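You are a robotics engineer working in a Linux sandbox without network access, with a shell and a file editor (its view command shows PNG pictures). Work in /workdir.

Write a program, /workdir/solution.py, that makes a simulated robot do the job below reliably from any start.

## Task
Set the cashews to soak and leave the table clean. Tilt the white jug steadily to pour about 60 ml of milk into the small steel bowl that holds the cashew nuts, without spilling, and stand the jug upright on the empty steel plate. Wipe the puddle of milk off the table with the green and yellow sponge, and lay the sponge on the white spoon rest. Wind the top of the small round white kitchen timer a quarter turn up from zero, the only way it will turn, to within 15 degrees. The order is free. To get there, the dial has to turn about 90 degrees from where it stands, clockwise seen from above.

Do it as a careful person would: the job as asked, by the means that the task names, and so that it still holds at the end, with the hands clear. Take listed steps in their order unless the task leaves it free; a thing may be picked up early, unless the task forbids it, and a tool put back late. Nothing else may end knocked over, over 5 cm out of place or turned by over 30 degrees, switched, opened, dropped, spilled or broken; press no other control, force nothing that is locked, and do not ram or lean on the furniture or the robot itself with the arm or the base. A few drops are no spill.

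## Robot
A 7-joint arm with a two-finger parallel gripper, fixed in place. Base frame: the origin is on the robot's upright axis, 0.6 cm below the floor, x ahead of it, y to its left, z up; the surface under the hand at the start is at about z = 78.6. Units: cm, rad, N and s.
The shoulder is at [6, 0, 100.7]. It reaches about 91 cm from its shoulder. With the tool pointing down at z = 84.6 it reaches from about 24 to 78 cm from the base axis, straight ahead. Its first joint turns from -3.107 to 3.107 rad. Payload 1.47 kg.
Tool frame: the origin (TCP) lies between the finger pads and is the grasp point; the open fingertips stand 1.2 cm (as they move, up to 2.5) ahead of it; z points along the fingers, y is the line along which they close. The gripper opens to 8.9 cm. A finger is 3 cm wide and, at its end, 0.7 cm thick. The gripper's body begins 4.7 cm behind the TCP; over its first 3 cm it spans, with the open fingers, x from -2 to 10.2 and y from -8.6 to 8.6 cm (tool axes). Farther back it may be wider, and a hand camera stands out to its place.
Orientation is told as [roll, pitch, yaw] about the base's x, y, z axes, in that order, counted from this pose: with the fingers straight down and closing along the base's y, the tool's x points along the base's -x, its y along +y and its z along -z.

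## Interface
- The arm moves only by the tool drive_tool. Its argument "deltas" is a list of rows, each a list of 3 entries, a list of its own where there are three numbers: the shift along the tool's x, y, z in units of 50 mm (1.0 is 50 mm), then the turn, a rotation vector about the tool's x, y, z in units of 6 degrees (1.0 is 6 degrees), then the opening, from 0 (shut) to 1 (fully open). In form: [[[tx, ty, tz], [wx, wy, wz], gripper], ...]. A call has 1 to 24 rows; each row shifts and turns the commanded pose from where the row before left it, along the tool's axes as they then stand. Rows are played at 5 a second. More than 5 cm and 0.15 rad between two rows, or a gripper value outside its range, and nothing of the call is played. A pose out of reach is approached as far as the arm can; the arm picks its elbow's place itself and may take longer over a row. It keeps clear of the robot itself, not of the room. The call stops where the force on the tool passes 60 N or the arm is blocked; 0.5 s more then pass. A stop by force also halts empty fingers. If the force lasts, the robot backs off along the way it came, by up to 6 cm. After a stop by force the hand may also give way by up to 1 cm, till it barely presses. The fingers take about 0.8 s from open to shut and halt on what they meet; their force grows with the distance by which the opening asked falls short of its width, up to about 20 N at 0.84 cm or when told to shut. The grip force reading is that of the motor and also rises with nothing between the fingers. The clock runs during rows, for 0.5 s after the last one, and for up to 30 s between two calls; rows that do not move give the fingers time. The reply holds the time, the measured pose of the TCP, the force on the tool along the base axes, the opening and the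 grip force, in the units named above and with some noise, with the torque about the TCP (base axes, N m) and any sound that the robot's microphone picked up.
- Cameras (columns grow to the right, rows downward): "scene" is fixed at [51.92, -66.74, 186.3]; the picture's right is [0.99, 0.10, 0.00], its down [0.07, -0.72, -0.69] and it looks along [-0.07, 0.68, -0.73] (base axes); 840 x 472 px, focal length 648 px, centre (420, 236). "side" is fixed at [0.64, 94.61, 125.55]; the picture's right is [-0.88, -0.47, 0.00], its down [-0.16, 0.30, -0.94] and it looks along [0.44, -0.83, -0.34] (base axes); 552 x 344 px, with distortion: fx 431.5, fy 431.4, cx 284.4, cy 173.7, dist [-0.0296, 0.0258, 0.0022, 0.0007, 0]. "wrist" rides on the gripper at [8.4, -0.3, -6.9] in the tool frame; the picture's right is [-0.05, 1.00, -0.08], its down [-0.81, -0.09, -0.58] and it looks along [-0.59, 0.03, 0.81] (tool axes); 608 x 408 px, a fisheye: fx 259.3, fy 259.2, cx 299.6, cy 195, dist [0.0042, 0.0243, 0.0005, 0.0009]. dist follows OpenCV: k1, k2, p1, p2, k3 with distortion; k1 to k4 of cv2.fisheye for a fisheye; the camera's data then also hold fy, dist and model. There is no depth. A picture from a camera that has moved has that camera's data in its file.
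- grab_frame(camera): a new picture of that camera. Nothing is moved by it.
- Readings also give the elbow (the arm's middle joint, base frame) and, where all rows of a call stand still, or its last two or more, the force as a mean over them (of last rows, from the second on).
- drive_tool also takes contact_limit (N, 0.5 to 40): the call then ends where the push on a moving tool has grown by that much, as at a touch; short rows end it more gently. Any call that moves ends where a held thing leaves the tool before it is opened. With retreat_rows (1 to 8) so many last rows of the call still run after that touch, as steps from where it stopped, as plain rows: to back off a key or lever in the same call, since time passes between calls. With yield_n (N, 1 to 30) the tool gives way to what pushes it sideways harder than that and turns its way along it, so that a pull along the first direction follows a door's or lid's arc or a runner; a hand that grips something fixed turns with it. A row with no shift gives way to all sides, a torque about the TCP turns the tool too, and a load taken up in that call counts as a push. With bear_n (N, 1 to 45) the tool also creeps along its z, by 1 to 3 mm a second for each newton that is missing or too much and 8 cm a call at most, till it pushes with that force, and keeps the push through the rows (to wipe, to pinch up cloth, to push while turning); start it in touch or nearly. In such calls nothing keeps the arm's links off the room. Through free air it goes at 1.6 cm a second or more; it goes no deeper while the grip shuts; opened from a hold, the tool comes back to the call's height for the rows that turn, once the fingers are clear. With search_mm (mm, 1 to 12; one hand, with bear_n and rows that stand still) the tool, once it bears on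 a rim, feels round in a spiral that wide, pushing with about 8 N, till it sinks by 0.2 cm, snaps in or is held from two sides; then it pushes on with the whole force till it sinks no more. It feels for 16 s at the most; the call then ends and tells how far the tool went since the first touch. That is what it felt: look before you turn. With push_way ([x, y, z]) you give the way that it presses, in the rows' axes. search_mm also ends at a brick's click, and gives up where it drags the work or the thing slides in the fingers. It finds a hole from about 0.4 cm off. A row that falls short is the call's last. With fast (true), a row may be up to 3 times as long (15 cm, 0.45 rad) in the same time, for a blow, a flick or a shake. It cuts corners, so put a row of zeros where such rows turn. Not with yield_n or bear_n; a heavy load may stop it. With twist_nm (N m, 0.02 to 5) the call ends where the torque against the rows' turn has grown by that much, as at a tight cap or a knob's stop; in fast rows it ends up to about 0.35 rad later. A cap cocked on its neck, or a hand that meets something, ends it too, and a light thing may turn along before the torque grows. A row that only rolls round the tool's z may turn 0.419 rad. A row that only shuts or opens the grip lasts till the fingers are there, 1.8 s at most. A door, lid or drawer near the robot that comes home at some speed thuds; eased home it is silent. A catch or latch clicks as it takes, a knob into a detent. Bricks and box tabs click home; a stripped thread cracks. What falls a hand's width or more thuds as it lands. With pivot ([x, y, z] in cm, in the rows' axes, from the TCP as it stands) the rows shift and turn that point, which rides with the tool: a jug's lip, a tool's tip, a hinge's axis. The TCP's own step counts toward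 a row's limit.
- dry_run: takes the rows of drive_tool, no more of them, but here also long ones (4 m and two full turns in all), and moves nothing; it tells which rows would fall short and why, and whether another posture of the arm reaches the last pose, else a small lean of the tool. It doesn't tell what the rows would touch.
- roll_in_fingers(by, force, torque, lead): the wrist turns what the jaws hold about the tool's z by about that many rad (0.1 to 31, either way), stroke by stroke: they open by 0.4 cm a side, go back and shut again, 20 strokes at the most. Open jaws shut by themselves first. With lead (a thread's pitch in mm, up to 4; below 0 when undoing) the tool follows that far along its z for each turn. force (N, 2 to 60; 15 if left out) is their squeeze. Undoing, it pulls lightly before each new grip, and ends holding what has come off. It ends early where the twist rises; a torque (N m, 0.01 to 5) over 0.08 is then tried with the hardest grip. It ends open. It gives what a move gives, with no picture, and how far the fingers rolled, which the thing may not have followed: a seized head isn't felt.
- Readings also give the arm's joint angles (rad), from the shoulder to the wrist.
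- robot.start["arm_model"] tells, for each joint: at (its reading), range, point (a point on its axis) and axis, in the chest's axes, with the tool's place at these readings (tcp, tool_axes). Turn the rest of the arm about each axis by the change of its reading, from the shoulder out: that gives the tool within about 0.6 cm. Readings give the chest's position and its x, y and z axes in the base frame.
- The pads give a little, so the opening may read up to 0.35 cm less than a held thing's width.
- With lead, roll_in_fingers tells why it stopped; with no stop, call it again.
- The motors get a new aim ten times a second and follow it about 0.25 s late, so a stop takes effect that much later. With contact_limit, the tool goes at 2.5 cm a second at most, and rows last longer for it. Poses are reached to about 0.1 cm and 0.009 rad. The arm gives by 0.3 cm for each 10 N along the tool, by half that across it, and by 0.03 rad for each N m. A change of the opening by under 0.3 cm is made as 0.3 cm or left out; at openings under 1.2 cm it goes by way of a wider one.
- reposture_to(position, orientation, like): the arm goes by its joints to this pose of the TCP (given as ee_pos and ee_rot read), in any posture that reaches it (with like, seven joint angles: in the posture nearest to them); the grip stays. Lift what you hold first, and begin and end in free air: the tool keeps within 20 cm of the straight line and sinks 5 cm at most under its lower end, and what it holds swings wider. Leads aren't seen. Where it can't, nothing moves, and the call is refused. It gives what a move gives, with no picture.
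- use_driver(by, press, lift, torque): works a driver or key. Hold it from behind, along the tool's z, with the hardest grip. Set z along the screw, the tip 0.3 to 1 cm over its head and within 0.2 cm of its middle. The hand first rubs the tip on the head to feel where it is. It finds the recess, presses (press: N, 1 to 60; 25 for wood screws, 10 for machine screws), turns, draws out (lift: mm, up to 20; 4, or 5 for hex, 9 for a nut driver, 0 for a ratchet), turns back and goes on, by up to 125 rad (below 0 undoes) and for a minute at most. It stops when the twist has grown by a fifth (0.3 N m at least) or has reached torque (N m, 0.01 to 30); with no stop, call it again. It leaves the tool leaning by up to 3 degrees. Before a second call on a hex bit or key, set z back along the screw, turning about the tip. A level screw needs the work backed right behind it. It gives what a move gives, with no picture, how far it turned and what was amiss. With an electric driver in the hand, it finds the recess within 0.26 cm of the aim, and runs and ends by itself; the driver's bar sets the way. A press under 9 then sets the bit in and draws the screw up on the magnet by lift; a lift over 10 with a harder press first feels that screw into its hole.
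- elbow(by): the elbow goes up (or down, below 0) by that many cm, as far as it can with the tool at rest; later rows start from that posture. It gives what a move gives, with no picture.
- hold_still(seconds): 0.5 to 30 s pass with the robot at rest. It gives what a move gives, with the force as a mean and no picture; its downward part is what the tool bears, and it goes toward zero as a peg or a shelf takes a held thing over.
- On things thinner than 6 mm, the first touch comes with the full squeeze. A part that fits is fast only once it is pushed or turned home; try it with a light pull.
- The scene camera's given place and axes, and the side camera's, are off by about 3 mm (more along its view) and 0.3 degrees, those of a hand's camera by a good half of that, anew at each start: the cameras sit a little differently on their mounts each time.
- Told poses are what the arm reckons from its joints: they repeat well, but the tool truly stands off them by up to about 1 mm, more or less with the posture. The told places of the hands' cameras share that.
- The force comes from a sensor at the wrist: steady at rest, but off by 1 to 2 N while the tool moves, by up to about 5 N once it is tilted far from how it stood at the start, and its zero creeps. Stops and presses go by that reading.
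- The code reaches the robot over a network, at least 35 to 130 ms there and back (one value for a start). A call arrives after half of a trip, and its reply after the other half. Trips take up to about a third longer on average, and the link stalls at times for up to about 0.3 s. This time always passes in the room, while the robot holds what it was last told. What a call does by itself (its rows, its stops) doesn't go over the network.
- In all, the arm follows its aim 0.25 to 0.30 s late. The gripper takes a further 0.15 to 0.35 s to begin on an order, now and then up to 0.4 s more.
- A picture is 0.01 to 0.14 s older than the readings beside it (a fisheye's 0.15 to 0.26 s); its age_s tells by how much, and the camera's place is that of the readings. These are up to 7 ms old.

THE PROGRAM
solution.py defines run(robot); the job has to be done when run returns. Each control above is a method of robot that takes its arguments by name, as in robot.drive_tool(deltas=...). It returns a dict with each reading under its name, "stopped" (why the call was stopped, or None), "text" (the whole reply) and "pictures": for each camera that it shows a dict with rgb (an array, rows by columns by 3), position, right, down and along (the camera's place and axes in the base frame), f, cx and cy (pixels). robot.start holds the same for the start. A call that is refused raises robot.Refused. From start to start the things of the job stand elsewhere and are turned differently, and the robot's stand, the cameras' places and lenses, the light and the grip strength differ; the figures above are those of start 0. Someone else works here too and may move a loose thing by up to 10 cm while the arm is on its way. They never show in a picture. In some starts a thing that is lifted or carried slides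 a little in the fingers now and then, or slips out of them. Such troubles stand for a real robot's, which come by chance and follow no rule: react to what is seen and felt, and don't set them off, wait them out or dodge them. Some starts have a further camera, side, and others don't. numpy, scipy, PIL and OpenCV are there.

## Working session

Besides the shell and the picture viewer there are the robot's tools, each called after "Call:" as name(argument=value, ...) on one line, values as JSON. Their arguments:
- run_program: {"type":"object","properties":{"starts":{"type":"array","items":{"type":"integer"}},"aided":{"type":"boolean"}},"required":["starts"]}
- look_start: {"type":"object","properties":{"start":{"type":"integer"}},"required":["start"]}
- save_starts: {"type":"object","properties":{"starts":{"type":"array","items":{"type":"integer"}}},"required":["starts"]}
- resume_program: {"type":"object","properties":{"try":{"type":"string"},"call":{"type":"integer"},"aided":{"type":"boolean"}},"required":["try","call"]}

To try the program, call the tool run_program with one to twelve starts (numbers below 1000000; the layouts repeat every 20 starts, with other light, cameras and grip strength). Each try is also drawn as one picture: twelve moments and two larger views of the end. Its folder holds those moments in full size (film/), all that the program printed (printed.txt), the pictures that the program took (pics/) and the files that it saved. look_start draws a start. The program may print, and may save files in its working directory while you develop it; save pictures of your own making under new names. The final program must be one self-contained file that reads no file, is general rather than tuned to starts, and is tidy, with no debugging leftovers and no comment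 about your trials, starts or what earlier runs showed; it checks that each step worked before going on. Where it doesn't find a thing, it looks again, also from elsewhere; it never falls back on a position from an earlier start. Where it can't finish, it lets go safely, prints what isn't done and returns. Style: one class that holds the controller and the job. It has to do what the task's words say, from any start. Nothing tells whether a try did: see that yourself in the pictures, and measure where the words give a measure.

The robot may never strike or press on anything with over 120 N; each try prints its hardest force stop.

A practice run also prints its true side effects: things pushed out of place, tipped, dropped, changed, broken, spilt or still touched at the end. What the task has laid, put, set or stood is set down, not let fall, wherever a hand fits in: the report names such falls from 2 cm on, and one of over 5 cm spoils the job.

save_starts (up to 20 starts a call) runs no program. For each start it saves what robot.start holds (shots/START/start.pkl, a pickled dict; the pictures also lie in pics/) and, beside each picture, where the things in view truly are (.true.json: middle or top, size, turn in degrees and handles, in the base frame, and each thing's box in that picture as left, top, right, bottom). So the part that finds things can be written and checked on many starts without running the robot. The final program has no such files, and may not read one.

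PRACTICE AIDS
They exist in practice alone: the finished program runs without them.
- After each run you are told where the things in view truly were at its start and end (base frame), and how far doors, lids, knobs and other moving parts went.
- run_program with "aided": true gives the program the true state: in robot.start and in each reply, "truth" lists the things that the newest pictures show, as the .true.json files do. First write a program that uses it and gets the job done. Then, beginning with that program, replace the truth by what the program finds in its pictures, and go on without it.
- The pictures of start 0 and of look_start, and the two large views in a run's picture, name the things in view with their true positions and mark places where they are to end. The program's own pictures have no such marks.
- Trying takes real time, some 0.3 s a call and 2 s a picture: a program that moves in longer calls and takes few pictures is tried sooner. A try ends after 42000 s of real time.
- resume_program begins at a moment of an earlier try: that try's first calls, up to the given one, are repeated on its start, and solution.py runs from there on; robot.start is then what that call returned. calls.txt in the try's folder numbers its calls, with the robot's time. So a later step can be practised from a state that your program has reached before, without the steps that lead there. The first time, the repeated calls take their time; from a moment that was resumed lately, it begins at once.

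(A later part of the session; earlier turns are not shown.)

```bash
cd /workdir/dev; cat p1_vision.py
```

```text
# ---------------------------------------------------------------- pictures

def project(view, points):
    """Pixels of points; what lies behind the camera falls outside the picture."""
    local = (np.asarray(points, np.float32) - np.float32(view.eye)) @ np.float32(view.axes)
    x, y, z = local[..., 0], local[..., 1], local[..., 2]
    k = view.dist
    if view.fisheye:
        across = np.hypot(x, y) + 1e-6
        angle = np.minimum(np.arctan2(across, z), 1.6)
        sq = angle * angle
        gain = angle * (1 + sq * (k[0] + sq * (k[1] + sq * (k[2] + sq * k[3])))) / across
        u, v = x * gain, y * gain
    else:
        z = np.maximum(z, 0.7 * np.hypot(x, y) + 1e-6)
        x, y = x / z, y / z
        sq = x * x + y * y
        gain = 1 + sq * (k[0] + sq * (k[1] + sq * k[4]))
        u = x * gain + 2 * k[2] * x * y + k[3] * (sq + 2 * x * x)
        v = y * gain + 2 * k[3] * x * y + k[2] * (sq + 2 * y * y)
    return np.stack([view.fx * u + view.cx, view.fy * v + view.cy], -1)


def sample(image, pixels):
    """Interpolated values of an image; zero outside of it."""
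    flat = np.asarray(pixels, np.float32).reshape(-1, 2)
    width = min(len(flat), 4096)
    table = np.pad(flat, ((0, -len(flat) % width), (0, 0))).reshape(-1, width, 2)
    values = cv2.remap(image, table, None, cv2.INTER_LINEAR).reshape((-1,) + image.shape[2:])
    return values[:len(flat)].reshape(pixels.shape[:-1] + image.shape[2:])


def blur(image, sigma):
    return cv2.GaussianBlur(image, (0, 0), sigma)


def ramp(value, zero, one):
    return np.clip((value - zero) / (one - zero), 0, 1)


def shadow_of(view, solids):
    """Mask of the pixels that convex solids cover."""
    mask = np.zeros(view.rgb.shape[:2], np.uint8)
    for solid in solids:
        cv2.fillConvexPoly(mask, cv2.convexHull(np.int32(np.round(project(view, solid)))), 1)
    return mask


def edge_field(log):
    """Strength and direction of edges as a doubled angle, so that either polarity counts alike."""
    layers = np.dstack([blur(log.mean(2), 0.8), blur(log[..., ::2] - log[..., 1:2], 1.3) * 0.8])
    gx, gy = (cv2.Scharr(layers, -1, dx, 1 - dx) / 32 for dx in (1, 0))
    xx, yy, xy = (gx * gx).sum(2), (gy * gy).sum(2), (gx * gy).sum(2)
    norm = np.sqrt(xx + yy + 1e-9) * (np.sqrt(blur(xx + yy, 2.5)) + 0.015) * 1.25
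    return np.dstack([(xx - yy) / norm, 2 * xy / norm])


def tone_maps(view):
    """How well each pixel fits each tone, measured against the colour of its surroundings."""
    small = view.rgb[::8, ::8].copy()
    hidden = view.clear[::8, ::8] < view.clear[::8, ::8].max()
    small[hidden] = np.median(small[~hidden], axis=0)
    around = cv2.resize(cv2.medianBlur(small, 41 if view.fisheye else 25), view.rgb.shape[1::-1])
    red, green, blue = np.moveaxis(blur(view.log, 1.0) - np.log(np.float32(around) + 10), 2, 0)
    light, warm, leaf = (red + green + blue) / 3, (red + green) / 2 - blue, green - np.maximum(red, blue)
    neutral = ramp(np.maximum(np.abs(warm), 2 * np.abs(red - green)), 0.45, 0.25)
    grey = blur(view.log.mean(2), 1.0)
    rough = blur(np.abs(grey - blur(grey, 2.0)), 1.5)
    return {"any": 1.0,
            "green": ramp(leaf, 0.05, 0.2),
            "yellow": ramp(warm, 0.25, 0.5) * ramp(leaf, 0.15, 0.05),
            "nutty": ramp(warm, 0.03, 0.2) * ramp(warm, 0.9, 0.6),
            "white": ramp(light, -0.1, 0.15) * neutral,
            "pale": ramp(light, -0.9, -0.5) * neutral,
            "plain": ramp(rough, 0.009, 0.002) * ramp(light, -0.7, -0.4) * neutral}


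def make_view(picture, screens=(), shift=0.0):
    """A picture prepared for matching. screens: solids that hide part of it; shift corrects its place."""
    view = SimpleNamespace(
        rgb=np.ascontiguousarray(picture["rgb"], np.uint8), eye=np.array(picture["position"], float) + shift,
        axes=np.array([picture["right"], picture["down"], picture["along"]], float).T,
        fx=float(picture["f"]), fy=float(picture.get("fy", picture["f"])),
        cx=float(picture["cx"]), cy=float(picture["cy"]), fisheye=picture.get("model") == "fisheye",
        dist=[float(k) for k in picture.get("dist", [0] * 5)])
    hidden = shadow_of(view, screens)
    if view.fisheye:
        hidden |= cv2.morphologyEx(np.uint8(blur(view.rgb, 1).max(2) < 4), cv2.MORPH_OPEN, np.ones((9, 9)))
    view.clear = np.float32(1 - cv2.dilate(hidden, np.ones((7, 7))))
    view.log = np.log(np.float32(view.rgb) + 10)
    edges = edge_field(view.log) * view.clear[..., None]
    view.sharp = np.dstack([edges, view.clear])
    view.broad = np.dstack([1.8 * blur(edges, 2.2), view.clear])
    view.tones = {name: np.uint8(255 * np.dstack([tone * view.clear, view.clear]))
                  for name, tone in tone_maps(view).items()}
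    return view


def reframed(view, origin, axes):
    """The same view, told in another frame."""
    return SimpleNamespace(**{**vars(view), "eye": (view.eye - origin) @ axes, "axes": axes.T @ view.axes})


# ---------------------------------------------------------------- matching

def strokes(lines, spacing):
    """Cuts lines into short strokes: an array of (start, end)."""
    cut = [line(corners, spacing) for corners in lines]
    return np.concatenate([np.stack([points[:-1], points[1:]], 1) for points in cut])


def outline(form, place, view):
    """The strokes that a thing shows to a camera: its lines and its silhouette."""
    parts = [strokes(form.lines, 0.5)]
    if form.solids:
        solids = [placed(solid, place) for solid in form.solids]
        hulls = [cv2.convexHull(project(view, solid), returnPoints=False)[:, 0] for solid in solids]
        rim = strokes([solid[np.r_[hull, hull[0]]] for solid, hull in zip(form.solids, hulls)], 0.4)
        inside = cv2.erode(shadow_of(view, solids), np.ones((5, 5)))
        parts.append(rim[sample(inside, project(view, placed(rim.mean(1), place))) == 0])
    return np.concatenate(parts)


def edge_score(views, outlines, places, broad=False):
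    """How well edges run along the strokes that are in sight."""
    total, seen = 0.0, 0.0
    for view, marks in zip(views, outlines):
        a, b = (project(view, placed(marks[:, end], places)) for end in (0, 1))
        cosine, sine, clear = np.moveaxis(sample(view.broad if broad else view.sharp, (a + b) / 2), -1, 0)
        dx, dy = np.moveaxis(b - a, -1, 0)
        support = (cosine * (dy * dy - dx * dx) - sine * 2 * dx * dy) / (dx * dx + dy * dy + 1e-9)
        total, seen = total + support.mean(-1), seen + clear.mean(-1)
    return total / np.maximum(seen, 0.1 + 0.3 * len(views))


def tone_score(views, form, places):
    sums = sum(sample(view.tones[form.tone], project(view, placed(form.patch, places))).mean(-2) for view in views)
    return 0.3 + 0.7 * (sums[..., 0] + 5) / (sums[..., 1] + 10)


def in_sight(form, place, view):
    """The share of a thing's lines that a view can show."""
    return sample(view.clear, project(view, placed(strokes(form.lines, 1.0)[:, 0], place))).mean()


def best_of(fits):
    return max(fits, key=lambda fit: fit[1])


def refine(form, place, views, freedom=ON_TABLE):
    """Climbs to the best fit near a place. Returns the place and its score."""
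    freedom = np.multiply(freedom, (1, 1, 1, len(form.yaws) > 1, 1))
    ways = np.array(np.meshgrid(*[[0, -size, size] if size else [0] for size in freedom])).reshape(5, -1).T
    for step, broad in ((0.4, True), (0.2, True), (0.12, False), (0.04, False)):
        outlines = [outline(form, place, view) for view in views]
        for _ in range(6):
            scores = edge_score(views, outlines, place + step * ways, broad)
            place = place + step * ways[scores.argmax()]
            if scores.argmax() == 0:
                break
    return place, float(scores.max() * tone_score(views, form, place))


def search(form, spots, views, count=5):
    """The best few fits of a thing among spots, best first, as (place, score)."""
    def rough_score(places, lines, spacing):
        marks = [strokes(lines, spacing)] * len(views)
        return np.concatenate([(edge_score(views, marks, batch, True) + 0.05) * tone_score(views, form, batch)
                               for batch in np.array_split(places, len(places) // 1000 + 1)])

    def all_turns(spots, yaws):
        return np.c_[np.repeat(spots, len(yaws), 0), np.tile(yaws, len(spots)), np.zeros(len(yaws) * len(spots))]

    if len(spots) * len(form.yaws) > 15000:
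        trials = [all_turns(spots, [yaw]) for yaw in form.yaws[::len(form.yaws) // 4 + 1]]
        promise = np.max([rough_score(trial, form.lines[:1], 2.0) * tone_score(views, form, trial)
                          for trial in trials], 0)
        spots = spots[np.argsort(promise)[-15000 // len(form.yaws):]]
    places = all_turns(spots, form.yaws)
    scores = rough_score(places, form.lines, 1.0)
    fits = []
    for _ in range(count):
        best = places[scores.argmax()]
        scores[apart(places, best) < 1.5] = -1
        fit = refine(form, best, views)
        if len(form.yaws) > 1:
            spun = all_turns(grid_around(fit[0], 0.45, 0.2), np.radians(range(0, 360, 4)))
            other = refine(form, spun[rough_score(spun, form.lines, 0.7).argmax()], views)
            fit = best_of([fit, other])
        fits.append(fit)
    return sorted(fits, key=lambda fit: -fit[1])


def triangulate(form, place, views):
    """The best fit near a place whose height is only roughly known."""
    spots = np.vstack([grid_around(place + rise * UP, 2.6, 0.5) for rise in np.arange(-2.4, 2.5, 0.4)])
    return refine(form, search(form, spots, views, 1)[0][0], views, ANY_HEIGHT)


# ---------------------------------------------------------------- readings

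def unrolled(view, place, radii, angles, heights):
    """Log colours of a round wall, by height and angle, and where they are in sight."""
    wall = np.stack(np.broadcast_arrays(radii * np.cos(angles), radii * np.sin(angles), heights[:, None]), -1)
    pixels = project(view, placed(wall.reshape(-1, 3), place)).reshape(len(heights), len(angles), 2)
    return sample(view.log, pixels), sample(view.clear, pixels) > 0.99


def milk_level(views, jug):
    """Height of the milk line: there the far wall gives way to a lighter, warmer surface."""
    heights, angles = np.arange(3.5, 9.2, 0.04), np.pi + np.linspace(-1.0, 1.0, 90)
    radii = jug_bore(angles, heights[:, None])
    evidence = 0.0
    for view in views:
        place, _ = refine(SHAPES["jug"], jug, [view], ANY_HEIGHT)
        colours, clear = unrolled(view, place, radii, angles, heights)
        eye = (view.eye - place[:3]) @ axes_of(place)
        share = ((JUG_HEIGHT - heights) / (eye[2] - heights))[:, None]
        at_mouth = (1 - share) * radii * np.exp(1j * angles) + share * complex(*eye[:2])
        clear &= np.abs(at_mouth) < jug_bore(np.angle(at_mouth), JUG_HEIGHT) - 0.7
        milky = np.float32(colours @ (1.3, 1.3, -1.6))
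        rise = np.tanh(np.gradient(blur(milky, 9) - blur(milky, 2), axis=0) / 0.015)
        evidence = evidence + (rise * clear).sum(1) / np.maximum(clear.sum(1), 45)
    return heights[evidence.argmax()]


def index_mark(view, timer):
    """Bearing of the red mark on the timer's base, or None if it does not face the camera."""
    angles = bearing(view.eye - timer[:3]) + np.radians(np.arange(-46, 47))
    colours, clear = unrolled(view, turned(timer, 0), TIMER_RADIUS, angles, np.arange(2.5, 3.2, 0.1))
    red = ((colours @ (1, -0.5, -0.5)) * clear).mean(0)
    red = np.convolve(red - np.median(red), np.ones(3) / 3, "same")
    return angles[red.argmax()] if red.max() > 0.12 and 5 < red.argmax() < len(red) - 6 else None


def trace_puddle(views, centre):
    """The closed shore around a spot: a smooth line along which it gets darker outwards.
    Returns its points and how much it looks like the edge of a puddle."""
    radii, rays = np.arange(1.0, 9.0, 0.1), ring(1, 0, 48)[:-1]
    points = centre[:3] + radii[:, None] * rays[:, None]
    fall, seen = 0.0, 0.0
    for view in views:
        pixels = project(view, points)
        grey = sample(view.log, pixels).mean(-1)
        clear = cv2.erode(sample(view.clear, pixels), np.ones((1, 9))) > 0.99
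        fall = fall - np.gradient(cv2.GaussianBlur(grey, (7, 1), 1.0), axis=1) * clear
        seen = seen + clear
    gain = np.tanh(fall / np.maximum(seen, 1) / 0.015)
    bend = 6.0 * (radii[:, None] - radii) ** 2 / radii * 2
    total, choices = np.zeros(len(radii)), []
    for row in np.tile(gain, (3, 1)):
        choices.append((total - bend).argmax(1))
        total = row + (total - bend).max(1)
    path = [total.argmax()]
    for choice in choices[:0:-1]:
        path.append(choice[path[-1]])
    path = np.array(path[::-1][len(rays):2 * len(rays)])
    inside = radii < radii[path, None] - 0.7
    shore = np.sort(gain[np.arange(len(rays)), path])[:len(rays) * 2 // 3]
    return points[np.arange(len(rays)), path], shore.mean() - 2 * (np.abs(gain) * inside).sum() / (inside.sum() + 1)


def milk_left(view, shore):
    """Points of milk on and near the place of a puddle: smooth patches with a dark border."""
    pitch = 0.06
    ticks = np.arange(-10, 10, pitch)
    points = np.stack(np.meshgrid(ticks, ticks, [0.0]), -1)[:, :, 0] + shore.mean(0)
    pixels = project(view, points)
    grey, clear = sample(view.log, pixels).mean(-1), cv2.erode(sample(view.clear, pixels), np.ones((15, 15))) > 0.99
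    dark = (blur(grey, 6) - blur(grey, 1.3)) * clear
    probe = cv2.getStructuringElement(cv2.MORPH_ELLIPSE, (11, 11))
    count, cores = cv2.connectedComponents(cv2.erode(np.uint8((dark < 0.01) & clear), probe))
    darkest, wet = cv2.dilate(dark, probe), np.zeros(grey.shape, bool)
    for index in range(1, count):
        patch = cv2.dilate(np.uint8(cores == index), probe)
        border = darkest[patch > cv2.erode(patch, None, borderValue=0)]
        near = apart(points[patch > 0].mean(0), shore).min() < 3.5 or patch[len(ticks) // 2, len(ticks) // 2]
        if near and np.percentile(border, 25) * (patch.sum() * pitch ** 2) ** 0.1 > 0.048:
            wet |= patch > 0
    return points[wet]


# ---------------------------------------------------------------- the milk

def jug_cells(size=0.1):
    """x and z of the small cubes that fill the jug, and the volume of one."""
    across = np.arange(size / 2 - 4, 4, size)
    x, y, z = np.meshgrid(across, across, np.arange(JUG_FLOOR + size / 2, JUG_HEIGHT, size))
    inside = np.hypot(x, y) < jug_bore(np.arctan2(y, x), z)
    return x[inside], z[inside], size ** 3


def milk_volume(level):
    _, z, cell = jug_cells()
    return cell * ramp(level - z, -0.05, 0.05).sum()


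def tilt_that_keeps(volume):
    """The tilt at which the jug stops pouring with this much milk left in it."""
    x, z, cell = jug_cells()
    tilts = np.radians(np.arange(90, 0, -2))
    ahead = x + JUG_LIP - JUG_THICKNESS / 2
    kept = [cell * ((z - JUG_HEIGHT) * np.cos(tilt) + ahead * np.sin(tilt) < LIP_HEAD).sum() for tilt in tilts]
    return np.interp(volume, kept, tilts)


def pouring_place(bowl, yaw, tilt):
    """The jug at a tilt. Upright it is beside the bowl; as it tilts, its lip comes near the
    bowl's middle, as low as its belly allows over the rim."""
    offset, gap = (np.interp(tilt, (0, 0.42, 0.7), sizes) for sizes in ((6.5, 1.2, 1.2), (CARRY_GAP, 2.2, 1.6)))
    jug = bringing(np.array([-JUG_LIP, 0, JUG_HEIGHT, 0, 0]), turned(bowl + offset * heading(yaw), yaw, tilt))
    front = placed(line([(-radius, 0, z) for z, radius in JUG_WALL], 0.05), jug)
    ground = bowl[2] + BOWL_HEIGHT * ramp(apart(front, bowl), BOWL_RADIUS + 2.2, BOWL_RADIUS + 0.3)
    return jug + (ground + gap - front[:, 2]).max() * UP
```

```bash
cd /workdir/dev; cat p2_arm.py
```

```text
# ---------------------------------------------------------------- the arm

def arm_model(start):
    model = {key: np.array(start["arm_model"][key], float)
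             for key in ("at", "range", "point", "axis", "tcp", "tool_axes")}
    chest, axes = np.array(start["chest position"]), np.array(start["chest axes"])
    return SimpleNamespace(
        at=model["at"], low=model["range"][:, 0], high=model["range"][:, 1],
        points=model["point"] @ axes + chest, tcp=model["tcp"] @ axes + chest,
        hinges=model["axis"] @ axes / np.linalg.norm(model["axis"], axis=1)[:, None],
        hand=Rotation.from_matrix((model["tool_axes"] @ axes).T * HAND_TO_TOOL).as_matrix())


def forward(arm, joints):
    """The TCP, the hand's axes, and each joint's point and axis."""
    turn, shift, points, hinges = np.eye(3), np.zeros(3), [], []
    for point, hinge, own in zip(arm.points, arm.hinges,
                                 Rotation.from_rotvec(arm.hinges * (joints - arm.at)[:, None]).as_matrix()):
        points.append(turn @ point + shift)
        hinges.append(turn @ hinge)
        turn = turn @ own
        shift = points[-1] - turn @ point
    return turn @ arm.tcp + shift, turn @ arm.hand, np.array(points), np.array(hinges)


def outwards(arm, place):
    """The bearing from the base to a place. With this yaw the last joint is in the middle of its range."""
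    return bearing(place[:2] - arm.points[0, :2])


def posture_for(arm, pose):
    """Joint angles that reach a pose with the elbow up and away from their limits, and the miss in cm."""
    upright = np.array([outwards(arm, pose), 0, 0, 1.5, 0, 1.5, 0])
    joints = np.r_[upright[:6], np.clip(wrap(upright[0] - pose[3]), -2.5, 2.5)]
    for round_ in range(60):
        tcp, axes, points, hinges = forward(arm, joints)
        miss = np.r_[(pose[:3] - tcp) / 30, Rotation.from_matrix(axes_of(pose) @ axes.T).as_rotvec()]
        jacobian = np.vstack([np.cross(hinges, tcp - points).T / 30, hinges.T])
        inverse = jacobian.T @ np.linalg.inv(jacobian @ jacobian.T + 1e-4 * np.eye(6))
        wish = (upright - joints) * (0.15, 0, 0.3, 0, 0.1, 0, 0) + np.clip(joints, arm.low + 0.5, arm.high - 0.5) - joints
        wish *= round_ < 50
        change = wish + inverse @ (miss - jacobian @ wish)
        joints = np.clip(joints + change * min(1, 0.4 / (np.abs(change).max() + 1e-9)), arm.low, arm.high)
    return joints, 30 * np.linalg.norm(miss)
```

```bash
cd /workdir/dev; cat p3_job.py
```

```text
class Cook:
    """Drives the robot, keeps track of the things on the table and does the job.
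    A step that goes wrong raises an error and is taken up again from where it stands."""

    def __init__(self, robot):
        self.robot = robot
        self.arm = arm_model(robot.start)
        self.shapes = dict(SHAPES)
        self.places = {}
        self.table = NOMINAL_TABLE
        self.camera_shift = {"wrist": np.zeros(3), "scene": np.zeros(3)}
        self.surveys = cycle(SURVEYS)
        self.width = FULL_OPENING
        self.held = None
        self.puddle = None
        self.wiping_begun = False
        self.milk = None
        self.poured = 0.0
        self.jug_on_plate = False
        self.wound = 0.0
        self.note(robot.start)

    # ------------------------------------------------------------ moving

    def note(self, reply):
        """Takes in the readings of a reply. The yaw is counted so that it follows the last joint."""
        self.opening, self.grip_force = reply["opening"], reply["grip_force"]
        self.joints = np.array(reply["joint angles"])
        self.axes = Rotation.from_euler("xyz", reply["ee_rot"]).as_matrix() @ HALF_TURN
        position = np.array(reply["ee_pos"])
        near = outwards(self.arm, position) - self.joints[6]
        yaw = near + wrap(bearing(self.axes[:, 1]) - np.pi / 2 - near)
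        self.pose = turned(position, yaw, np.arctan2(self.axes[2, 0], self.axes[2, 2]))
        if self.held is not None and self.grip_force < 1.2:
            name, self.held = self.held.name, None
            self.places[name] = np.r_[self.pose[:2], self.table + PLATE_FLOOR, yaw, 0.0]
            raise RuntimeError(f"the {name} has slipped out")
        return reply.get("stopped")

    def rows(self, poses):
        rows, position, axes = [], self.pose[:3], self.axes * HAND_TO_TOOL
        for pose in poses:
            goal = axes_of(pose) * HAND_TO_TOOL
            turn = Rotation.from_matrix(axes.T @ goal).as_rotvec(degrees=True)
            rows.append([((pose[:3] - position) @ axes / 5).tolist(), (turn / 6).tolist(), self.width / FULL_OPENING])
            position, axes = pose[:3], goal
        return rows

    def still_rows(self, count):
        return [[[0, 0, 0], [0, 0, 0], self.width / FULL_OPENING]] * count

    def play(self, rows, **options):
        """Plays rows. Returns why they were stopped, if they were."""
        for first in range(0, len(rows), 24):
            stopped = self.note(self.robot.drive_tool(deltas=rows[first:first + 24], **options))
            if stopped:
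                return stopped
        return None

    def follow(self, poses, **options):
        poses = np.vstack([between(a, b) for a, b in zip([self.pose, *poses], poses)])
        stopped = self.play(self.rows(poses), **options)
        if stopped:
            raise RuntimeError(f"a move was {stopped}")

    def unwound(self, goal):
        """The goal with its yaw counted the way round that the last joint can go."""
        middle = outwards(self.arm, goal)
        yaw = self.pose[3] + wrap(goal[3] - self.pose[3])
        if abs(yaw - self.pose[3]) > 0.3 or apart(goal, self.pose) > 5:
            yaw = middle + wrap(yaw - middle)
        return turned(goal, yaw, goal[4])

    def glide(self, goal, step=3.0, turn=0.14, **options):
        for _ in range(2):
            self.follow(between(self.pose, self.unwound(goal), step, turn), **options)
            if np.linalg.norm((goal - self.pose)[:3]) < 0.3:
                break

    def rise_to(self, height, step=3.0):
        missing = self.table + height - self.pose[2]
        if missing > 0.3:
            self.glide(self.pose + missing * UP, step)

    def above(self, place, yaw=None, height=CRUISE_HEIGHT):
        """A pose over a place, drawn in or out to where the arm is at ease."""
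        out, reach = outwards(self.arm, place), apart(place, self.arm.points[0])
        pose = np.r_[place[:2], self.table + height, out if yaw is None else yaw, 0.0]
        return pose + (np.clip(reach, 34, 64) - reach) * heading(out)

    def easy_yaw(self, place):
        """Of a long thing's two directions, the one that twists the wrist less."""
        middle = outwards(self.arm, place)
        return middle + wrap(place[3] - middle, np.pi)

    def travel(self, goal):
        """Takes the empty hand to a pose high over the table, into an easy posture."""
        self.rise_to(13)
        if self.pose[2] < self.table + CRUISE_HEIGHT - 1:
            self.follow([self.above(self.pose, self.pose[3])])
        orientation = Rotation.from_matrix(axes_of(goal) @ HALF_TURN).as_euler("xyz")
        try:
            self.note(self.robot.reposture_to(position=goal[:3].tolist(), orientation=orientation.tolist(),
                                              like=posture_for(self.arm, goal)[0].tolist()))
        except self.robot.Refused:
            self.glide(goal)

    def hover(self, goal):
        """Takes the empty hand to a pose just over the things."""
        if apart(goal, self.pose) > 3 or abs(wrap(goal[3] - self.pose[3])) > 0.3:
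            self.travel(self.above(goal, goal[3]))
        self.glide(goal)

    def set_fingers(self, width):
        self.width = width
        self.play(self.still_rows(3))

    # ------------------------------------------------------------ keeping clear

    def held_solids(self):
        if self.held is None:
            return []
        return [placed(solid, self.held.place) for solid in self.shapes[self.held.name].solids]

    def body_at(self, poses):
        return placed(np.vstack(hand_solids(self.opening) + self.held_solids() + [CAMERA_BODY]), poses)

    def posts(self, ignore=None):
        """The things on the table as upright posts: (middle of the top, radius)."""
        for name, place in self.places.items():
            if name != ignore and not self.holds(name):
                yield from zip(placed(self.shapes[name].posts[:, :3], place), self.shapes[name].posts[:, 3])

    def clearance(self, poses, ignore=None):
        """For each pose, the least gap between the hand with what it holds and the things."""
        points = self.body_at(poses)
        gaps = np.full(points.shape[:-1], np.inf)
        for top, radius in self.posts(ignore):
            gaps = np.minimum(gaps, np.maximum(apart(points, top) - radius, points[..., 2] - top[2]))
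        return gaps.min(-1)

    def safe_height(self, poses):
        """The least height of the hand that keeps it well over the table and the things at all these poses."""
        points = self.body_at(np.multiply(poses, (1, 1, 0, 1, 1)))
        ground = np.full(points.shape[:-1], self.table)
        for top, radius in self.posts():
            ground = np.maximum(ground, top[2] * (apart(points, top) < radius + 1.5))
        return (ground - points[..., 2]).max() + CARRY_GAP

    def remoteness(self, pose):
        """How far a pose is out of easy reach, or off the part of the table where the things stand."""
        hull = cv2.convexHull(np.float32([place[:2] for place in self.places.values()]))
        outside = -cv2.pointPolygonTest(hull, (float(pose[0]), float(pose[1])), True)
        return max(outside - 4, 0) + 3 * max(abs(apart(pose, self.arm.points[0]) - 46) - 19, 0)

    def route(self, goal):
        """Corners of a low way to a pose, round the things rather than over them."""
        def way(swerve):
            across = heading(bearing(goal - self.pose) + np.pi / 2)
            corners = np.array([self.pose, (self.pose + goal) / 2 + swerve * across, goal])
            corners[:, 2] = self.safe_height(np.vstack([between(a, b, 1.5) for a, b in zip(corners, corners[1:])]))
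            return corners

        corners = min(map(way, (0, -4, 4, -8, 8, -12, 12)),
                      key=lambda way: 8 * way[0, 2] + apart(way[1:], way[:-1]).sum() + 3 * self.remoteness(way[1]))
        corners[:, 2] = np.maximum(corners[:, 2], np.linspace(self.pose[2], goal[2], 3))
        return [*corners, goal]

    def carry(self, place):
        """Brings what is held to a place, and plans anew if it slides on the way."""
        for corner in self.route(self.unwound(self.holding_at(place))):
            if np.abs((corner - self.pose) * (1, 1, 1, 15, 15)).max() > 0.3:
                self.glide(corner, 1.5 if self.holds("jug") else 2.5, 0.11)
            if abs(self.opening - self.held.opening) > 0.15 and self.check_hold():
                self.carry(place)
                return

    # ------------------------------------------------------------ looking

    def picture(self, camera):
        self.note(self.robot.hold_still(seconds=0.5))
        return self.robot.grab_frame(camera=camera)["pictures"][camera]

    def look(self, camera="wrist", screen_held=True, screens=()):
        """A new view, with the robot and what it holds screened out."""
        picture = self.picture(camera)
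        parts = hand_solids(self.opening) + (self.held_solids() if screen_held else [])
        shift, screens = self.camera_shift[camera], list(screens)
        if camera == "wrist":
            shift = self.axes @ shift
        else:
            parts += [WRIST_BODY, CAMERA_BODY]
            knuckles = forward(self.arm, self.joints)[2][:, None] + np.vstack([ring(5, z, 8) for z in (-5, 5)])
            screens += [np.vstack(pair) for pair in zip(knuckles, knuckles[1:])]
        return make_view(picture, [part @ self.axes.T + self.pose[:3] for part in parts] + screens, shift)

    def survey_pose(self, degrees, lean):
        yaw = np.radians(degrees)
        return np.r_[self.arm.points[0, :2], self.table + 32, yaw, lean] + 48 * heading(yaw)

    def align_wrist_camera(self, shots):
        """Shifts the wrist camera so that it sees the fingers where they are."""
        views = [reframed(make_view(picture), pose[:3], axes) for picture, pose, axes in shots]
        pads, score = refine(pads_shape(), np.zeros(5), views, ANY_HEIGHT)
        if score > 0.6:
            self.camera_shift["wrist"] = -pads[:3]

    def first_look(self):
        """Finds the table's height by the most distinct things, and then everything on it."""
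        shots = []
        for station in next(self.surveys):
            self.travel(self.survey_pose(*station))
            shots.append((self.picture("wrist"), self.pose, self.axes))
        self.align_wrist_camera(shots)
        views = [make_view(picture, [placed(part, pose) for part in hand_solids(self.opening)],
                           axes @ self.camera_shift["wrist"]) for picture, pose, axes in shots]
        for name in LANDMARKS:
            rough = search(SHAPES[name], self.free_spots((0, 0, self.table), 90, 1.0, name), views, 3)
            place, score = best_of(triangulate(SHAPES[name], place, views) for place, _ in rough)
            if score > GOOD_FIT[name]:
                self.places[name] = place
        if not self.places:
            raise RuntimeError("nothing shows the table's height")
        self.set_table(np.median([place[2] for place in self.places.values()]))
        self.seek([name for name in GOOD_FIT if name not in self.places], views)
        self.seek_puddle(views)

    def set_table(self, height):
        self.table = height
        for place in self.places.values():
            place[2] = height

    def align_scene_camera(self):
        """Shifts the fixed camera so that it sees the things where the wrist camera saw them."""
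        view = self.look("scene")
        fits = [(place, *refine(self.shapes[name], place, [view])) for name, place in self.places.items()
                if in_sight(self.shapes[name], place, view) > 0.7]
        offsets = [(place - fit)[:3] for place, fit, score in fits if score > 0.35]
        if len(offsets) > 1:
            self.camera_shift["scene"] += np.median(offsets, 0)

    def free_spots(self, centre, radius, step, name):
        """Spots in reach where no other thing is known to stand at the same level."""
        spots = grid_around(centre, radius, step)
        free = np.abs(apart(spots, (0, 0)) - 56) < 34
        for other, place in self.places.items():
            if other != name and not self.holds(other) and abs(centre[2] - place[2]) < 0.2:
                free &= apart(spots, place) > self.shapes[other].posts[0, 3]
        return spots[free]

    def seek(self, names, views):
        """Looks for things all over the table."""
        for name in names:
            place, score = search(self.shapes[name], self.free_spots((0, 0, self.table), 90, 1.0, name), views)[0]
            if score > GOOD_FIT[name]:
                self.places[name] = place

    def seek_puddle(self, views):
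        spots = self.free_spots((0, 0, self.table), 78, 1.0, "puddle")
        traces = [trace_puddle(views, place) for place, _ in search(PUDDLE, spots, views, 16)]
        for shore, score in sorted(traces, key=lambda trace: -trace[1]):
            if score > GOOD_SHORE and apart(spots, shore.mean(0)).min() < 1:
                self.puddle = shore
                return

    def look_around(self):
        """Views of the whole table from new places, a few at a time."""
        for _ in SURVEYS:
            views = []
            for station in next(self.surveys):
                self.travel(self.survey_pose(*station))
                views.append(self.look())
            yield views

    def ground_under(self, place):
        for name, height in (("plate", PLATE_FLOOR), ("spoon rest", REST_HEIGHT)):
            posts = self.shapes[name].posts
            if name in self.places and (apart(placed(posts[:, :3], self.places[name]), place) < posts[:, 3]).any():
                return self.table + height
        return self.table

    def track(self, name, views):
        """Finds a thing again near where it was. Returns how far it has moved, or None if it is not seen."""
        form, known = self.shapes[name], self.places[name]
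        place, score = refine(form, known, views)
        other, other_score = search(form, self.free_spots(known, 13, 0.6, name), views, 4)[0]
        if other_score > score + 0.05 or score < GOOD_FIT[name]:
            place, score = other, other_score
        if score < GOOD_FIT[name]:
            return None
        if known[2] > self.table + 0.2:
            place, _ = refine(form, place + (self.ground_under(place) - place[2]) * UP, views)
        self.places[name] = place
        return apart(place, known) + 4 * abs(wrap(place[3] - known[3], form.period))

    def refresh(self, view):
        """Keeps up with the things that a view shows well."""
        for name, place in self.places.items():
            if not self.holds(name) and in_sight(self.shapes[name], place, view) > 0.8:
                if refine(self.shapes[name], place, [view])[1] < 0.7 * GOOD_FIT[name]:
                    self.track(name, [view])

    def find(self, name):
        """Brings the empty hand over a thing and makes sure of its place, looking elsewhere if need be."""
        self.free_hand()
        wider = self.look_around()
< truncated lines 307-433 >
...ck_hold()
        if self.held_place()[2] > place[2] + 1.2:
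            raise RuntimeError("something was felt in the way")

    def put_down(self, place):
        """Sets down what is held, lets go and draws the hand up."""
        self.check_hold()
        self.touch_down(place)
        self.places[self.held.name] = np.r_[self.held_place()[:2], place[2:]]
        self.held = None
        self.set_fingers(FULL_OPENING)
        self.rise_to(13, 1.0)

    def free_hand(self):
        """Sets what is held on the table: right below if there is room, else where it was taken from."""
        if self.held is None:
            return
        place = turned(np.r_[self.pose[:2], self.table], self.pose[3])
        if self.clearance(self.holding_at(place)) < 2 or self.remoteness(place) > 0:
            place = self.held.source
        if apart(place, self.pose) > 1.5:
            self.carry(place + CARRY_GAP * UP)
        self.put_down(place)

    # ------------------------------------------------------------ the milk

    def look_into_jug(self):
        """Two views of the jug's inside from over its handle, where the hand does not shade it."""
        first = self.close_in("jug", lambda jug: jug + 3.5 * heading(jug[3]) + 14.6 * UP, self.hover)
        self.glide(self.places["jug"] + 2.5 * heading(self.places["jug"][3]) + 13 * UP)
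        return [first, self.look()]

    def take_jug(self):
        if self.holds("jug"):
            return
        self.find("jug")
        views = self.look_into_jug()
        if self.milk is None:
            self.places["jug"], _ = refine(self.shapes["jug"], self.places["jug"], views, ANY_HEIGHT)
            self.set_table(self.places["jug"][2])
            self.milk = milk_volume(milk_level(views, self.places["jug"]))
            self.align_scene_camera()
        self.surround("jug", self.places["jug"] + JUG_GRASP * UP)
        self.set_fingers(7.8)
        self.set_fingers(5.0)
        if not 6.6 < self.opening < 7.7:
            raise RuntimeError("the fingers did not shut on the jug's belly")
        self.jug_on_plate = False
        self.lift("jug")

    def pouring_poses(self, yaw, tilts):
        return [self.holding_at(pouring_place(self.places["bowl"], yaw, tilt)) for tilt in tilts]

    def pouring_side(self, tilt):
        """The yaw from which to pour: across the arm's reach, where there is room."""
        middle = outwards(self.arm, self.places["bowl"])

        def cost(twist):
            poses = self.pouring_poses(middle + twist, np.linspace(0, tilt + 0.1, 8))
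            cramped = max(2.5 - self.clearance(poses, "bowl").min(), 0)
            way = apart(poses[0], self.pose) + 3 * self.remoteness(poses[0])
            return abs(abs(twist) - 1.25) + 2 * cramped + 0.02 * way

        return middle + min(np.radians(range(-110, 111, 10)), key=cost)

    def bring_jug_to_bowl(self, tilt):
        """Moves beside the bowl and returns the yaw. There the jug hides the bowl from the wrist camera,
        so the fixed camera has the last look."""
        def start():
            return pouring_place(self.places["bowl"], self.pouring_side(tilt), 0.0)

        for last_time in (False, False, True):
            self.approach("bowl", start)
            place, bowl = start(), self.places["bowl"]
            self.carry(place)
            self.need_firm_hold()
            if last_time or (self.track("bowl", [self.look("scene")]) or 0) < 2:
                self.places["bowl"] = bowl
                return place[3]

    def pour_milk(self):
        """One steady tilt up to the angle that leaves the rest in the jug, and back without a pause."""
        self.take_jug()
        tilt = tilt_that_keeps(self.milk - PORTION)
        brink = tilt_that_keeps(self.milk - self.poured) - np.radians(15)
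        yaw = self.bring_jug_to_bowl(tilt)
        trial = self.robot.dry_run(deltas=self.rows(self.pouring_poses(yaw, np.linspace(0, tilt, 14))))
        if trial.get("would fall short"):
            self.free_hand()
            raise RuntimeError("the arm cannot tilt the jug from here")
        try:
            self.follow(self.pouring_poses(yaw, np.linspace(0, brink, 16)[1:]))
            if self.check_hold():
                self.glide(self.pouring_poses(yaw, [self.held_place()[4]])[0], 0.5)
            if self.hangs_loosely():
                raise RuntimeError("the jug has slid in the fingers")
            self.poured = PORTION
            self.shapes["bowl"] = SimpleNamespace(**{**vars(SHAPES["bowl"]), "tone": "any"})
            to_go = np.r_[np.linspace(1, 0, 20)[1:] ** 1.4, np.linspace(0, 0.8, 6)[1:]]
            self.follow(self.pouring_poses(yaw, tilt - to_go * (tilt - brink)))
        finally:
            if self.held is not None:
                if abs(self.opening - self.held.opening) > 0.15:
                    self.check_hold()
                self.follow(self.pouring_poses(yaw, np.linspace(self.held_place()[4], 0, 14)))

    def spot_on_plate(self):
        """Where the jug is to stand: as near to the plate's middle as the arm reaches with ease,
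        with its handle across the reach and away from the spoon rest."""
        plate = self.places["plate"]
        out = outwards(self.arm, plate)
        side = np.copysign(1, wrap(outwards(self.arm, self.places.get("spoon rest", plate)) - out))
        for inset in np.arange(0, 5.6, 0.5):
            spot = turned(plate + PLATE_FLOOR * UP, out - 1.7 * side) - inset * heading(out)
            joints, miss = posture_for(self.arm, spot + 13 * UP)
            if miss < 0.05 and joints[3] > 0.85:
                break
        return spot - 1.0 * heading(spot[3])

    def stand_jug(self):
        if self.jug_on_plate:
            return
        if "plate" not in self.places:
            self.find("plate")
        self.take_jug()
        self.reach_with_load("plate", lambda plate: self.spot_on_plate() + 5 * UP)
        self.put_down(self.spot_on_plate())
        if self.track("jug", [self.look()]) is None or apart(self.places["jug"], self.places["plate"]) > 6.2:
            raise RuntimeError("the jug is not seen standing on the plate")
        self.jug_on_plate = True

    def soak_cashews(self):
        """Pours, reads off in the jug how much has gone, and adds more if that is too little."""
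        for name in ("bowl", "plate"):
            if name not in self.places:
                self.find(name)
        if self.poured < LEAST_PORTION:
            self.pour_milk()
        self.stand_jug()
        views = self.look_into_jug()
        self.poured = max(self.milk - milk_volume(milk_level(views, self.places["jug"])), 0.0)
        if self.poured < LEAST_PORTION:
            raise RuntimeError(f"only {self.poured:.0f} ml have been poured")
        print(f"poured {self.poured:.0f} ml")

    # ------------------------------------------------------------ the puddle

    def puddle_centre(self, yaw=0.0):
        return np.r_[(self.puddle.min(0) + self.puddle.max(0))[:2] / 2, self.table, yaw, 0.0]

    def find_puddle(self):
        self.free_hand()
        wider = self.look_around()
        while True:
            if self.puddle is not None:
                self.travel(self.above(self.puddle_centre()))
                view = self.look()
                shore, score = trace_puddle([view], self.puddle_centre())
                if score > GOOD_SHORE:
                    self.puddle = shore
                    self.refresh(view)
                    return
            self.puddle, views = None, next(wider, None)
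            if views is None:
                raise LookupError("the puddle is not to be seen")
            self.seek_puddle(views)

    def take_sponge(self):
        def grasp(sponge):
            return turned(sponge, self.easy_yaw(sponge)) + SPONGE_GRASP * UP

        if self.holds("sponge"):
            return
        self.find("sponge")
        self.close_in("sponge", lambda sponge: grasp(sponge) + 6 * UP, self.hover)
        self.set_fingers(7.8)
        self.surround("sponge", grasp(self.places["sponge"]))
        self.set_fingers(4.6)
        self.lift("sponge")

    def wiping_loop(self, yaw):
        """Places that sweep the sponge round the shore, as far beyond it as the things nearby allow,
        and the least of those margins."""
        centre = self.puddle_centre(yaw)
        shore = (self.puddle - centre[:3]) @ axes_of(centre) * (1, 1, 0)
        capes = shore[(shore @ ring(1, 0, 16)[1:].T).argmax(0)]
        margins = np.arange(3.0, -1.1, -0.5)
        aims = capes + margins[:, None, None] * ring(1, 0, 16)[1:]
        sole = np.array([4.0, 2.2, 0.0])
        places = centre + np.pad((aims - np.clip(aims, -sole, sole)) @ axes_of(centre).T, ((0, 0), (0, 0), (0, 2)))
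        fits = self.clearance(self.holding_at(centre) + places - centre) > 0.7
        fits[-1] = True
        choice = fits.argmax(0)
        return places[choice, np.arange(len(capes))], margins[choice].min()

    def rub_puddle(self, yaw):
        self.carry(self.wiping_loop(yaw)[0].mean(0) + CARRY_GAP * UP)
        self.need_firm_hold()
        loop, _ = self.wiping_loop(yaw)
        self.touch_down(loop.mean(0))
        places = line(np.vstack([loop.mean(0), loop, loop, loop[:1], loop.mean(0)]), 1.2)
        places[:, 2] = self.held_place()[2]
        self.follow([self.holding_at(place) for place in places], bear_n=5)
        self.rise_to(7)

    def wipe_puddle(self):
        if not self.wiping_begun:
            self.find_puddle()
            self.wiping_begun = True
        self.take_sponge()
        self.refresh(self.look("scene"))
        middle = outwards(self.arm, self.puddle_centre())
        self.rub_puddle(max(middle + np.radians(range(-100, 101, 20)),
                            key=lambda yaw: self.wiping_loop(yaw)[1] - 0.3 * abs(yaw - self.pose[3])))
        self.carry(self.viewpoint(self.puddle, self.pose))
        things = [np.vstack([ring(radius + 0.3, z) for z in (0, self.table - top[2])]) + top
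                  for top, radius in self.posts()]
        wet = milk_left(self.look(screens=things), self.puddle)
        if len(wet):
            self.puddle = np.vstack([self.puddle, wet[::50]])
            raise RuntimeError("milk is left on the table")

    def spot_on_rest(self):
        rest = self.places["spoon rest"]
        return turned(rest, self.easy_yaw(rest)) - 3.5 * heading(rest[3]) + REST_HEIGHT * UP

    def lay_sponge(self):
        if "spoon rest" not in self.places:
            self.find("spoon rest")
        self.take_sponge()
        self.approach("spoon rest", self.spot_on_rest)
        spot = self.spot_on_rest()
        self.carry(spot + 4.3 * UP)
        self.put_down(spot)
        view = self.look()
        sponge, score = refine(self.shapes["sponge"], self.places["sponge"], [view], ANY_HEIGHT)
        self.track("spoon rest", [view])
        if score < 0.6 * GOOD_FIT["sponge"] or apart(sponge, self.spot_on_rest()) > 2.2:
            raise RuntimeError("the sponge is not seen lying on the spoon rest")

    # ------------------------------------------------------------ the timer

    def over_timer(self, yaw):
        return self.close_in("timer", lambda timer: turned(timer, yaw) + 9 * UP, self.glide)

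    def find_index(self, guess=None):
        """Goes round the timer till the red mark on its base faces the camera, and returns its bearing."""
        middle = outwards(self.arm, self.places["timer"])
        twists = [0, 1.05, 2.1, 2.8, -1.05, -2.1, -2.8]
        if guess is not None:
            twists.insert(0, np.clip(wrap(guess - middle), -2.8, 2.8))
        for twist in twists:
            view = self.over_timer(middle + twist)
            mark = index_mark(view, self.places["timer"])
            if mark is not None:
                return mark
        raise RuntimeError("the timer's mark is not to be seen")

    def turn_dial(self, angle, push):
        """Turns the dial clockwise, pushing down so that the loose base stays."""
        timer = self.places["timer"]
        middle = outwards(self.arm, timer) + angle / 2
        yaw = np.clip(self.pose[3], middle - 1.5, middle + 1.5)
        self.over_timer(yaw)
        if apart(timer, self.places["timer"]) > 1.5:
            raise RuntimeError("the timer has been moved")
        self.set_fingers(7.8)
        self.surround("timer", turned(self.places["timer"], yaw) + TIMER_GRASP * UP)
        self.set_fingers(6.8)
        self.set_fingers(4.9)
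        if abs(self.opening - 2 * TIMER_RADIUS) > 0.6:
            raise RuntimeError("the fingers did not shut on the dial")
        start = self.pose
        self.play(self.still_rows(5) + self.rows(between(start, turned(start, start[3] - angle), turn=0.11))
                  + self.still_rows(2), bear_n=push)
        self.wound += start[3] - self.pose[3]
        self.set_fingers(7.8)
        self.rise_to(9, 1.0)

    def wind_timer(self):
        self.find("timer")
        mark = self.find_index()
        for push in (20, 26, 32, 32, 32):
            if abs(WIND - self.wound) < np.radians(6):
                print(f"wound the timer by {np.degrees(self.wound):.0f} degrees")
                return
            self.turn_dial(WIND - self.wound, push)
            before, mark = mark, self.find_index(mark)
            self.wound -= wrap(before - mark)
        raise RuntimeError("the timer's base turns along")

    # ------------------------------------------------------------ the job

    def recover(self):
        """Gets the hand into a state from which a step can begin."""
        if self.held is not None:
            self.need_firm_hold()
            self.rise_to(CARRY_GAP - self.held.place[2], 1.0)
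        else:
            self.set_fingers(FULL_OPENING)
            self.rise_to(13, 1.5)

    def withdraw(self):
        self.free_hand()
        self.travel(self.above(self.pose, self.pose[3], CRUISE_HEIGHT + 5))

    def attempt(self, step, tries=8):
        """Runs a step till it has worked, or till something that it needs is nowhere to be found."""
        for _ in range(tries):
            try:
                step()
                return True
            except Exception as trouble:
                print(f"{step.__name__}: {trouble}")
                with suppress(RuntimeError, self.robot.Refused):
                    self.recover()
                if isinstance(trouble, LookupError):
                    break
        return False

    def work(self):
        steps = {"pouring the milk": self.soak_cashews,
                 "standing the jug on the plate": self.stand_jug,
                 "wiping up the puddle": self.wipe_puddle,
                 "laying the sponge on the spoon rest": self.lay_sponge,
                 "winding the timer": self.wind_timer}
        self.attempt(self.first_look)
        undone = [label for label, step in steps.items() if not self.attempt(step)]
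        self.attempt(self.withdraw)
        print("not done: " + ", ".join(undone) if undone else "all done")


def run(robot):
    Cook(robot).work()
```

```bash
cd /workdir/dev; sed -n 300,440p p3_job.py
```

```text
                if refine(self.shapes[name], place, [view])[1] < 0.7 * GOOD_FIT[name]:
                    self.track(name, [view])

    def find(self, name):
        """Brings the empty hand over a thing and makes sure of its place, looking elsewhere if need be."""
        self.free_hand()
        wider = self.look_around()
        while True:
            for height in (CRUISE_HEIGHT, CRUISE_HEIGHT + 10) if name in self.places else ():
                pose = self.above(self.places[name], height=height)
                pose[4] = 0.42 * ramp(apart(self.places[name], self.arm.points[0]), 58, 68)
                self.travel(pose)
                view = self.look()
                if self.track(name, [view]) is not None:
                    self.refresh(view)
                    return
            self.places.pop(name, None)
            views = next(wider, None)
            if views is None:
                raise LookupError(f"the {name} is not to be seen")
            self.seek([name], views)

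    def close_in(self, name, pose_for, move):
        """Moves to a pose by a thing till a view from there shows the thing where it was taken to be."""
        for _ in range(5):
            move(pose_for(self.places[name]))
            view = self.look()
            moved = self.track(name, [view])
            if moved is None:
                if (self.track(name, [self.look("scene")]) or 0) < 2:
                    break
            elif moved < 0.8:
                return view
        raise RuntimeError(f"the {name} is no longer where it was")

    def viewpoint(self, points, onward):
        """A place for what is held, on its way to the onward place, from where points are seen past it."""
        def cost(place):
            pose = self.holding_at(place)
            x, y, z = ((points - pose[:3]) @ axes_of(pose) - CAMERA_EYE).T
            hidden = np.mean((np.abs(x / z - 0.4) > 0.5) | (np.abs(np.abs(y / z) - 1.0) > 0.6))
            way = sum(0.3 * apart(pose, end) + 1.5 * abs(pose[3] - end[3]) for end in (self.pose, onward))
            return 30 * hidden + way + 4 * self.safe_height(pose) + self.remoteness(pose)

        centre = np.r_[points.mean(0)[:2], self.table + max(10 + self.held.place[2], CARRY_GAP), 0.0, 0.0]
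        yaws = [onward[3], *(outwards(self.arm, centre) + np.radians(range(-100, 101, 25)))]
        return min((turned(centre, yaw) - 2 * heading(yaw) + side * heading(yaw + np.pi / 2)
                    for yaw in yaws for side in (-17, -14, -11, 11, 14, 17)), key=cost)

    def reach_with_load(self, name, place_for):
        """Closes in on a thing with a full hand. If it is lost from sight, it is sought with an empty one."""
        try:
            self.close_in(name, place_for, self.carry)
        except RuntimeError:
            if self.held is not None:
                self.find(name)
            raise

    def approach(self, name, onward):
        """Makes sure of a thing's place from beside it, on the way to the place that onward gives."""
        edge = line(self.shapes[name].lines[0], 1.0)
        self.reach_with_load(name, lambda place: self.viewpoint(placed(edge, place), onward()))

    # ------------------------------------------------------------ holding

    def holds(self, name):
        return self.held is not None and self.held.name == name

    def surround(self, name, pose):
        """Lowers the open fingers round a thing, and checks that it is between them."""
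        self.glide(pose + (self.pose[2] - pose[2]) * UP)
        self.glide(pose, 0.5, contact_limit=6)
        place, score = refine(self.shapes[name], self.places[name], [self.look()])
        if score < 0.7 * GOOD_FIT[name] or apart(place, self.places[name]) > 0.5:
            raise RuntimeError(f"the {name} is not between the fingers")

    def fit_in_hand(self, name, guess):
        """Where a thing sits between the fingers. It counts as tipped only where that fits much better."""
        form, views = self.shapes[name], [reframed(self.look(screen_held=False), self.pose[:3], self.axes)]
        slides = [guess + (x, 0, z, 0, 0) for x in (0, -1, 1) for z in (0, -1.2, -2.4, -3.6, -4.8)
                  if form.posts[0, 2] + guess[2] + z > -2.6]
        place, score = best_of(refine(form, start, views, SLIDING) for start in slides)
        tips = [place + lean * np.array([-place[2], 0, 0, 0, 1]) for lean in (-0.2, 0.2)]
        tipped, better = best_of(refine(form, start, views, TIPPING) for start in tips)
        if better > score + 0.1 and abs(tipped[4] - place[4]) > 0.12:
            place, score = tipped, better
        return place if score > 0.25 else guess

    def lift(self, name):
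        """Takes up a thing that the fingers have just shut on."""
        if self.grip_force < 2:
            raise RuntimeError(f"the fingers did not shut on the {name}")
        place = (self.places[name][2] - self.pose[2]) * UP
        self.held = SimpleNamespace(name=name, place=place, taken=place, opening=self.opening,
                                    source=turned(self.places[name], self.pose[3]))
        self.glide(self.pose + CARRY_GAP * UP, 0.6)
        self.need_firm_hold()

    def check_hold(self):
        """Follows what is held as it slides in the fingers. Returns whether it has slid."""
        place = self.fit_in_hand(self.held.name, self.held.place)
        slid = np.abs((place - self.held.place) * (1, 1, 1, 5, 5)).max() > 0.45
        self.held.opening = self.opening
        if slid:
            self.held.place = place
        return slid

    def hangs_loosely(self):
        return np.abs((self.held.place - self.held.taken) * (1, 1, 1, 0, 10)).max() > 1.6

    def need_firm_hold(self):
        """Sets down what hangs loosely in the fingers, so that it can be taken anew."""
        name = self.held.name
        self.check_hold()
        if self.hangs_loosely():
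            self.free_hand()
            raise RuntimeError(f"the {name} has slid in the fingers")

    def holding_at(self, place):
        """The pose of the hand that brings what it holds to a place."""
        return bringing(self.held.place, place)

    def held_place(self):
        return np.r_[placed([self.held.place[:3]], self.pose)[0], self.pose[3:] + self.held.place[3:]]

    def touch_down(self, place):
        """Lowers what is held till it stands at a place."""
        goal = self.unwound(self.holding_at(place))
        near = goal + min(1.0, self.pose[2] - goal[2]) * UP
        poses = np.vstack([between(self.pose, near, 0.45, 0.04), between(near, goal - 2 * UP, 0.15)])
        if not self.play(self.rows(poses), contact_limit=2.5):
            raise RuntimeError("nothing was felt underneath")
        if self.held_place()[2] > place[2] + 1.2:
            self.check_hold()
        if self.held_place()[2] > place[2] + 1.2:
            raise RuntimeError("something was felt in the way")

    def put_down(self, place):
        """Sets down what is held, lets go and draws the hand up."""
        self.check_hold()
        self.touch_down(place)
```

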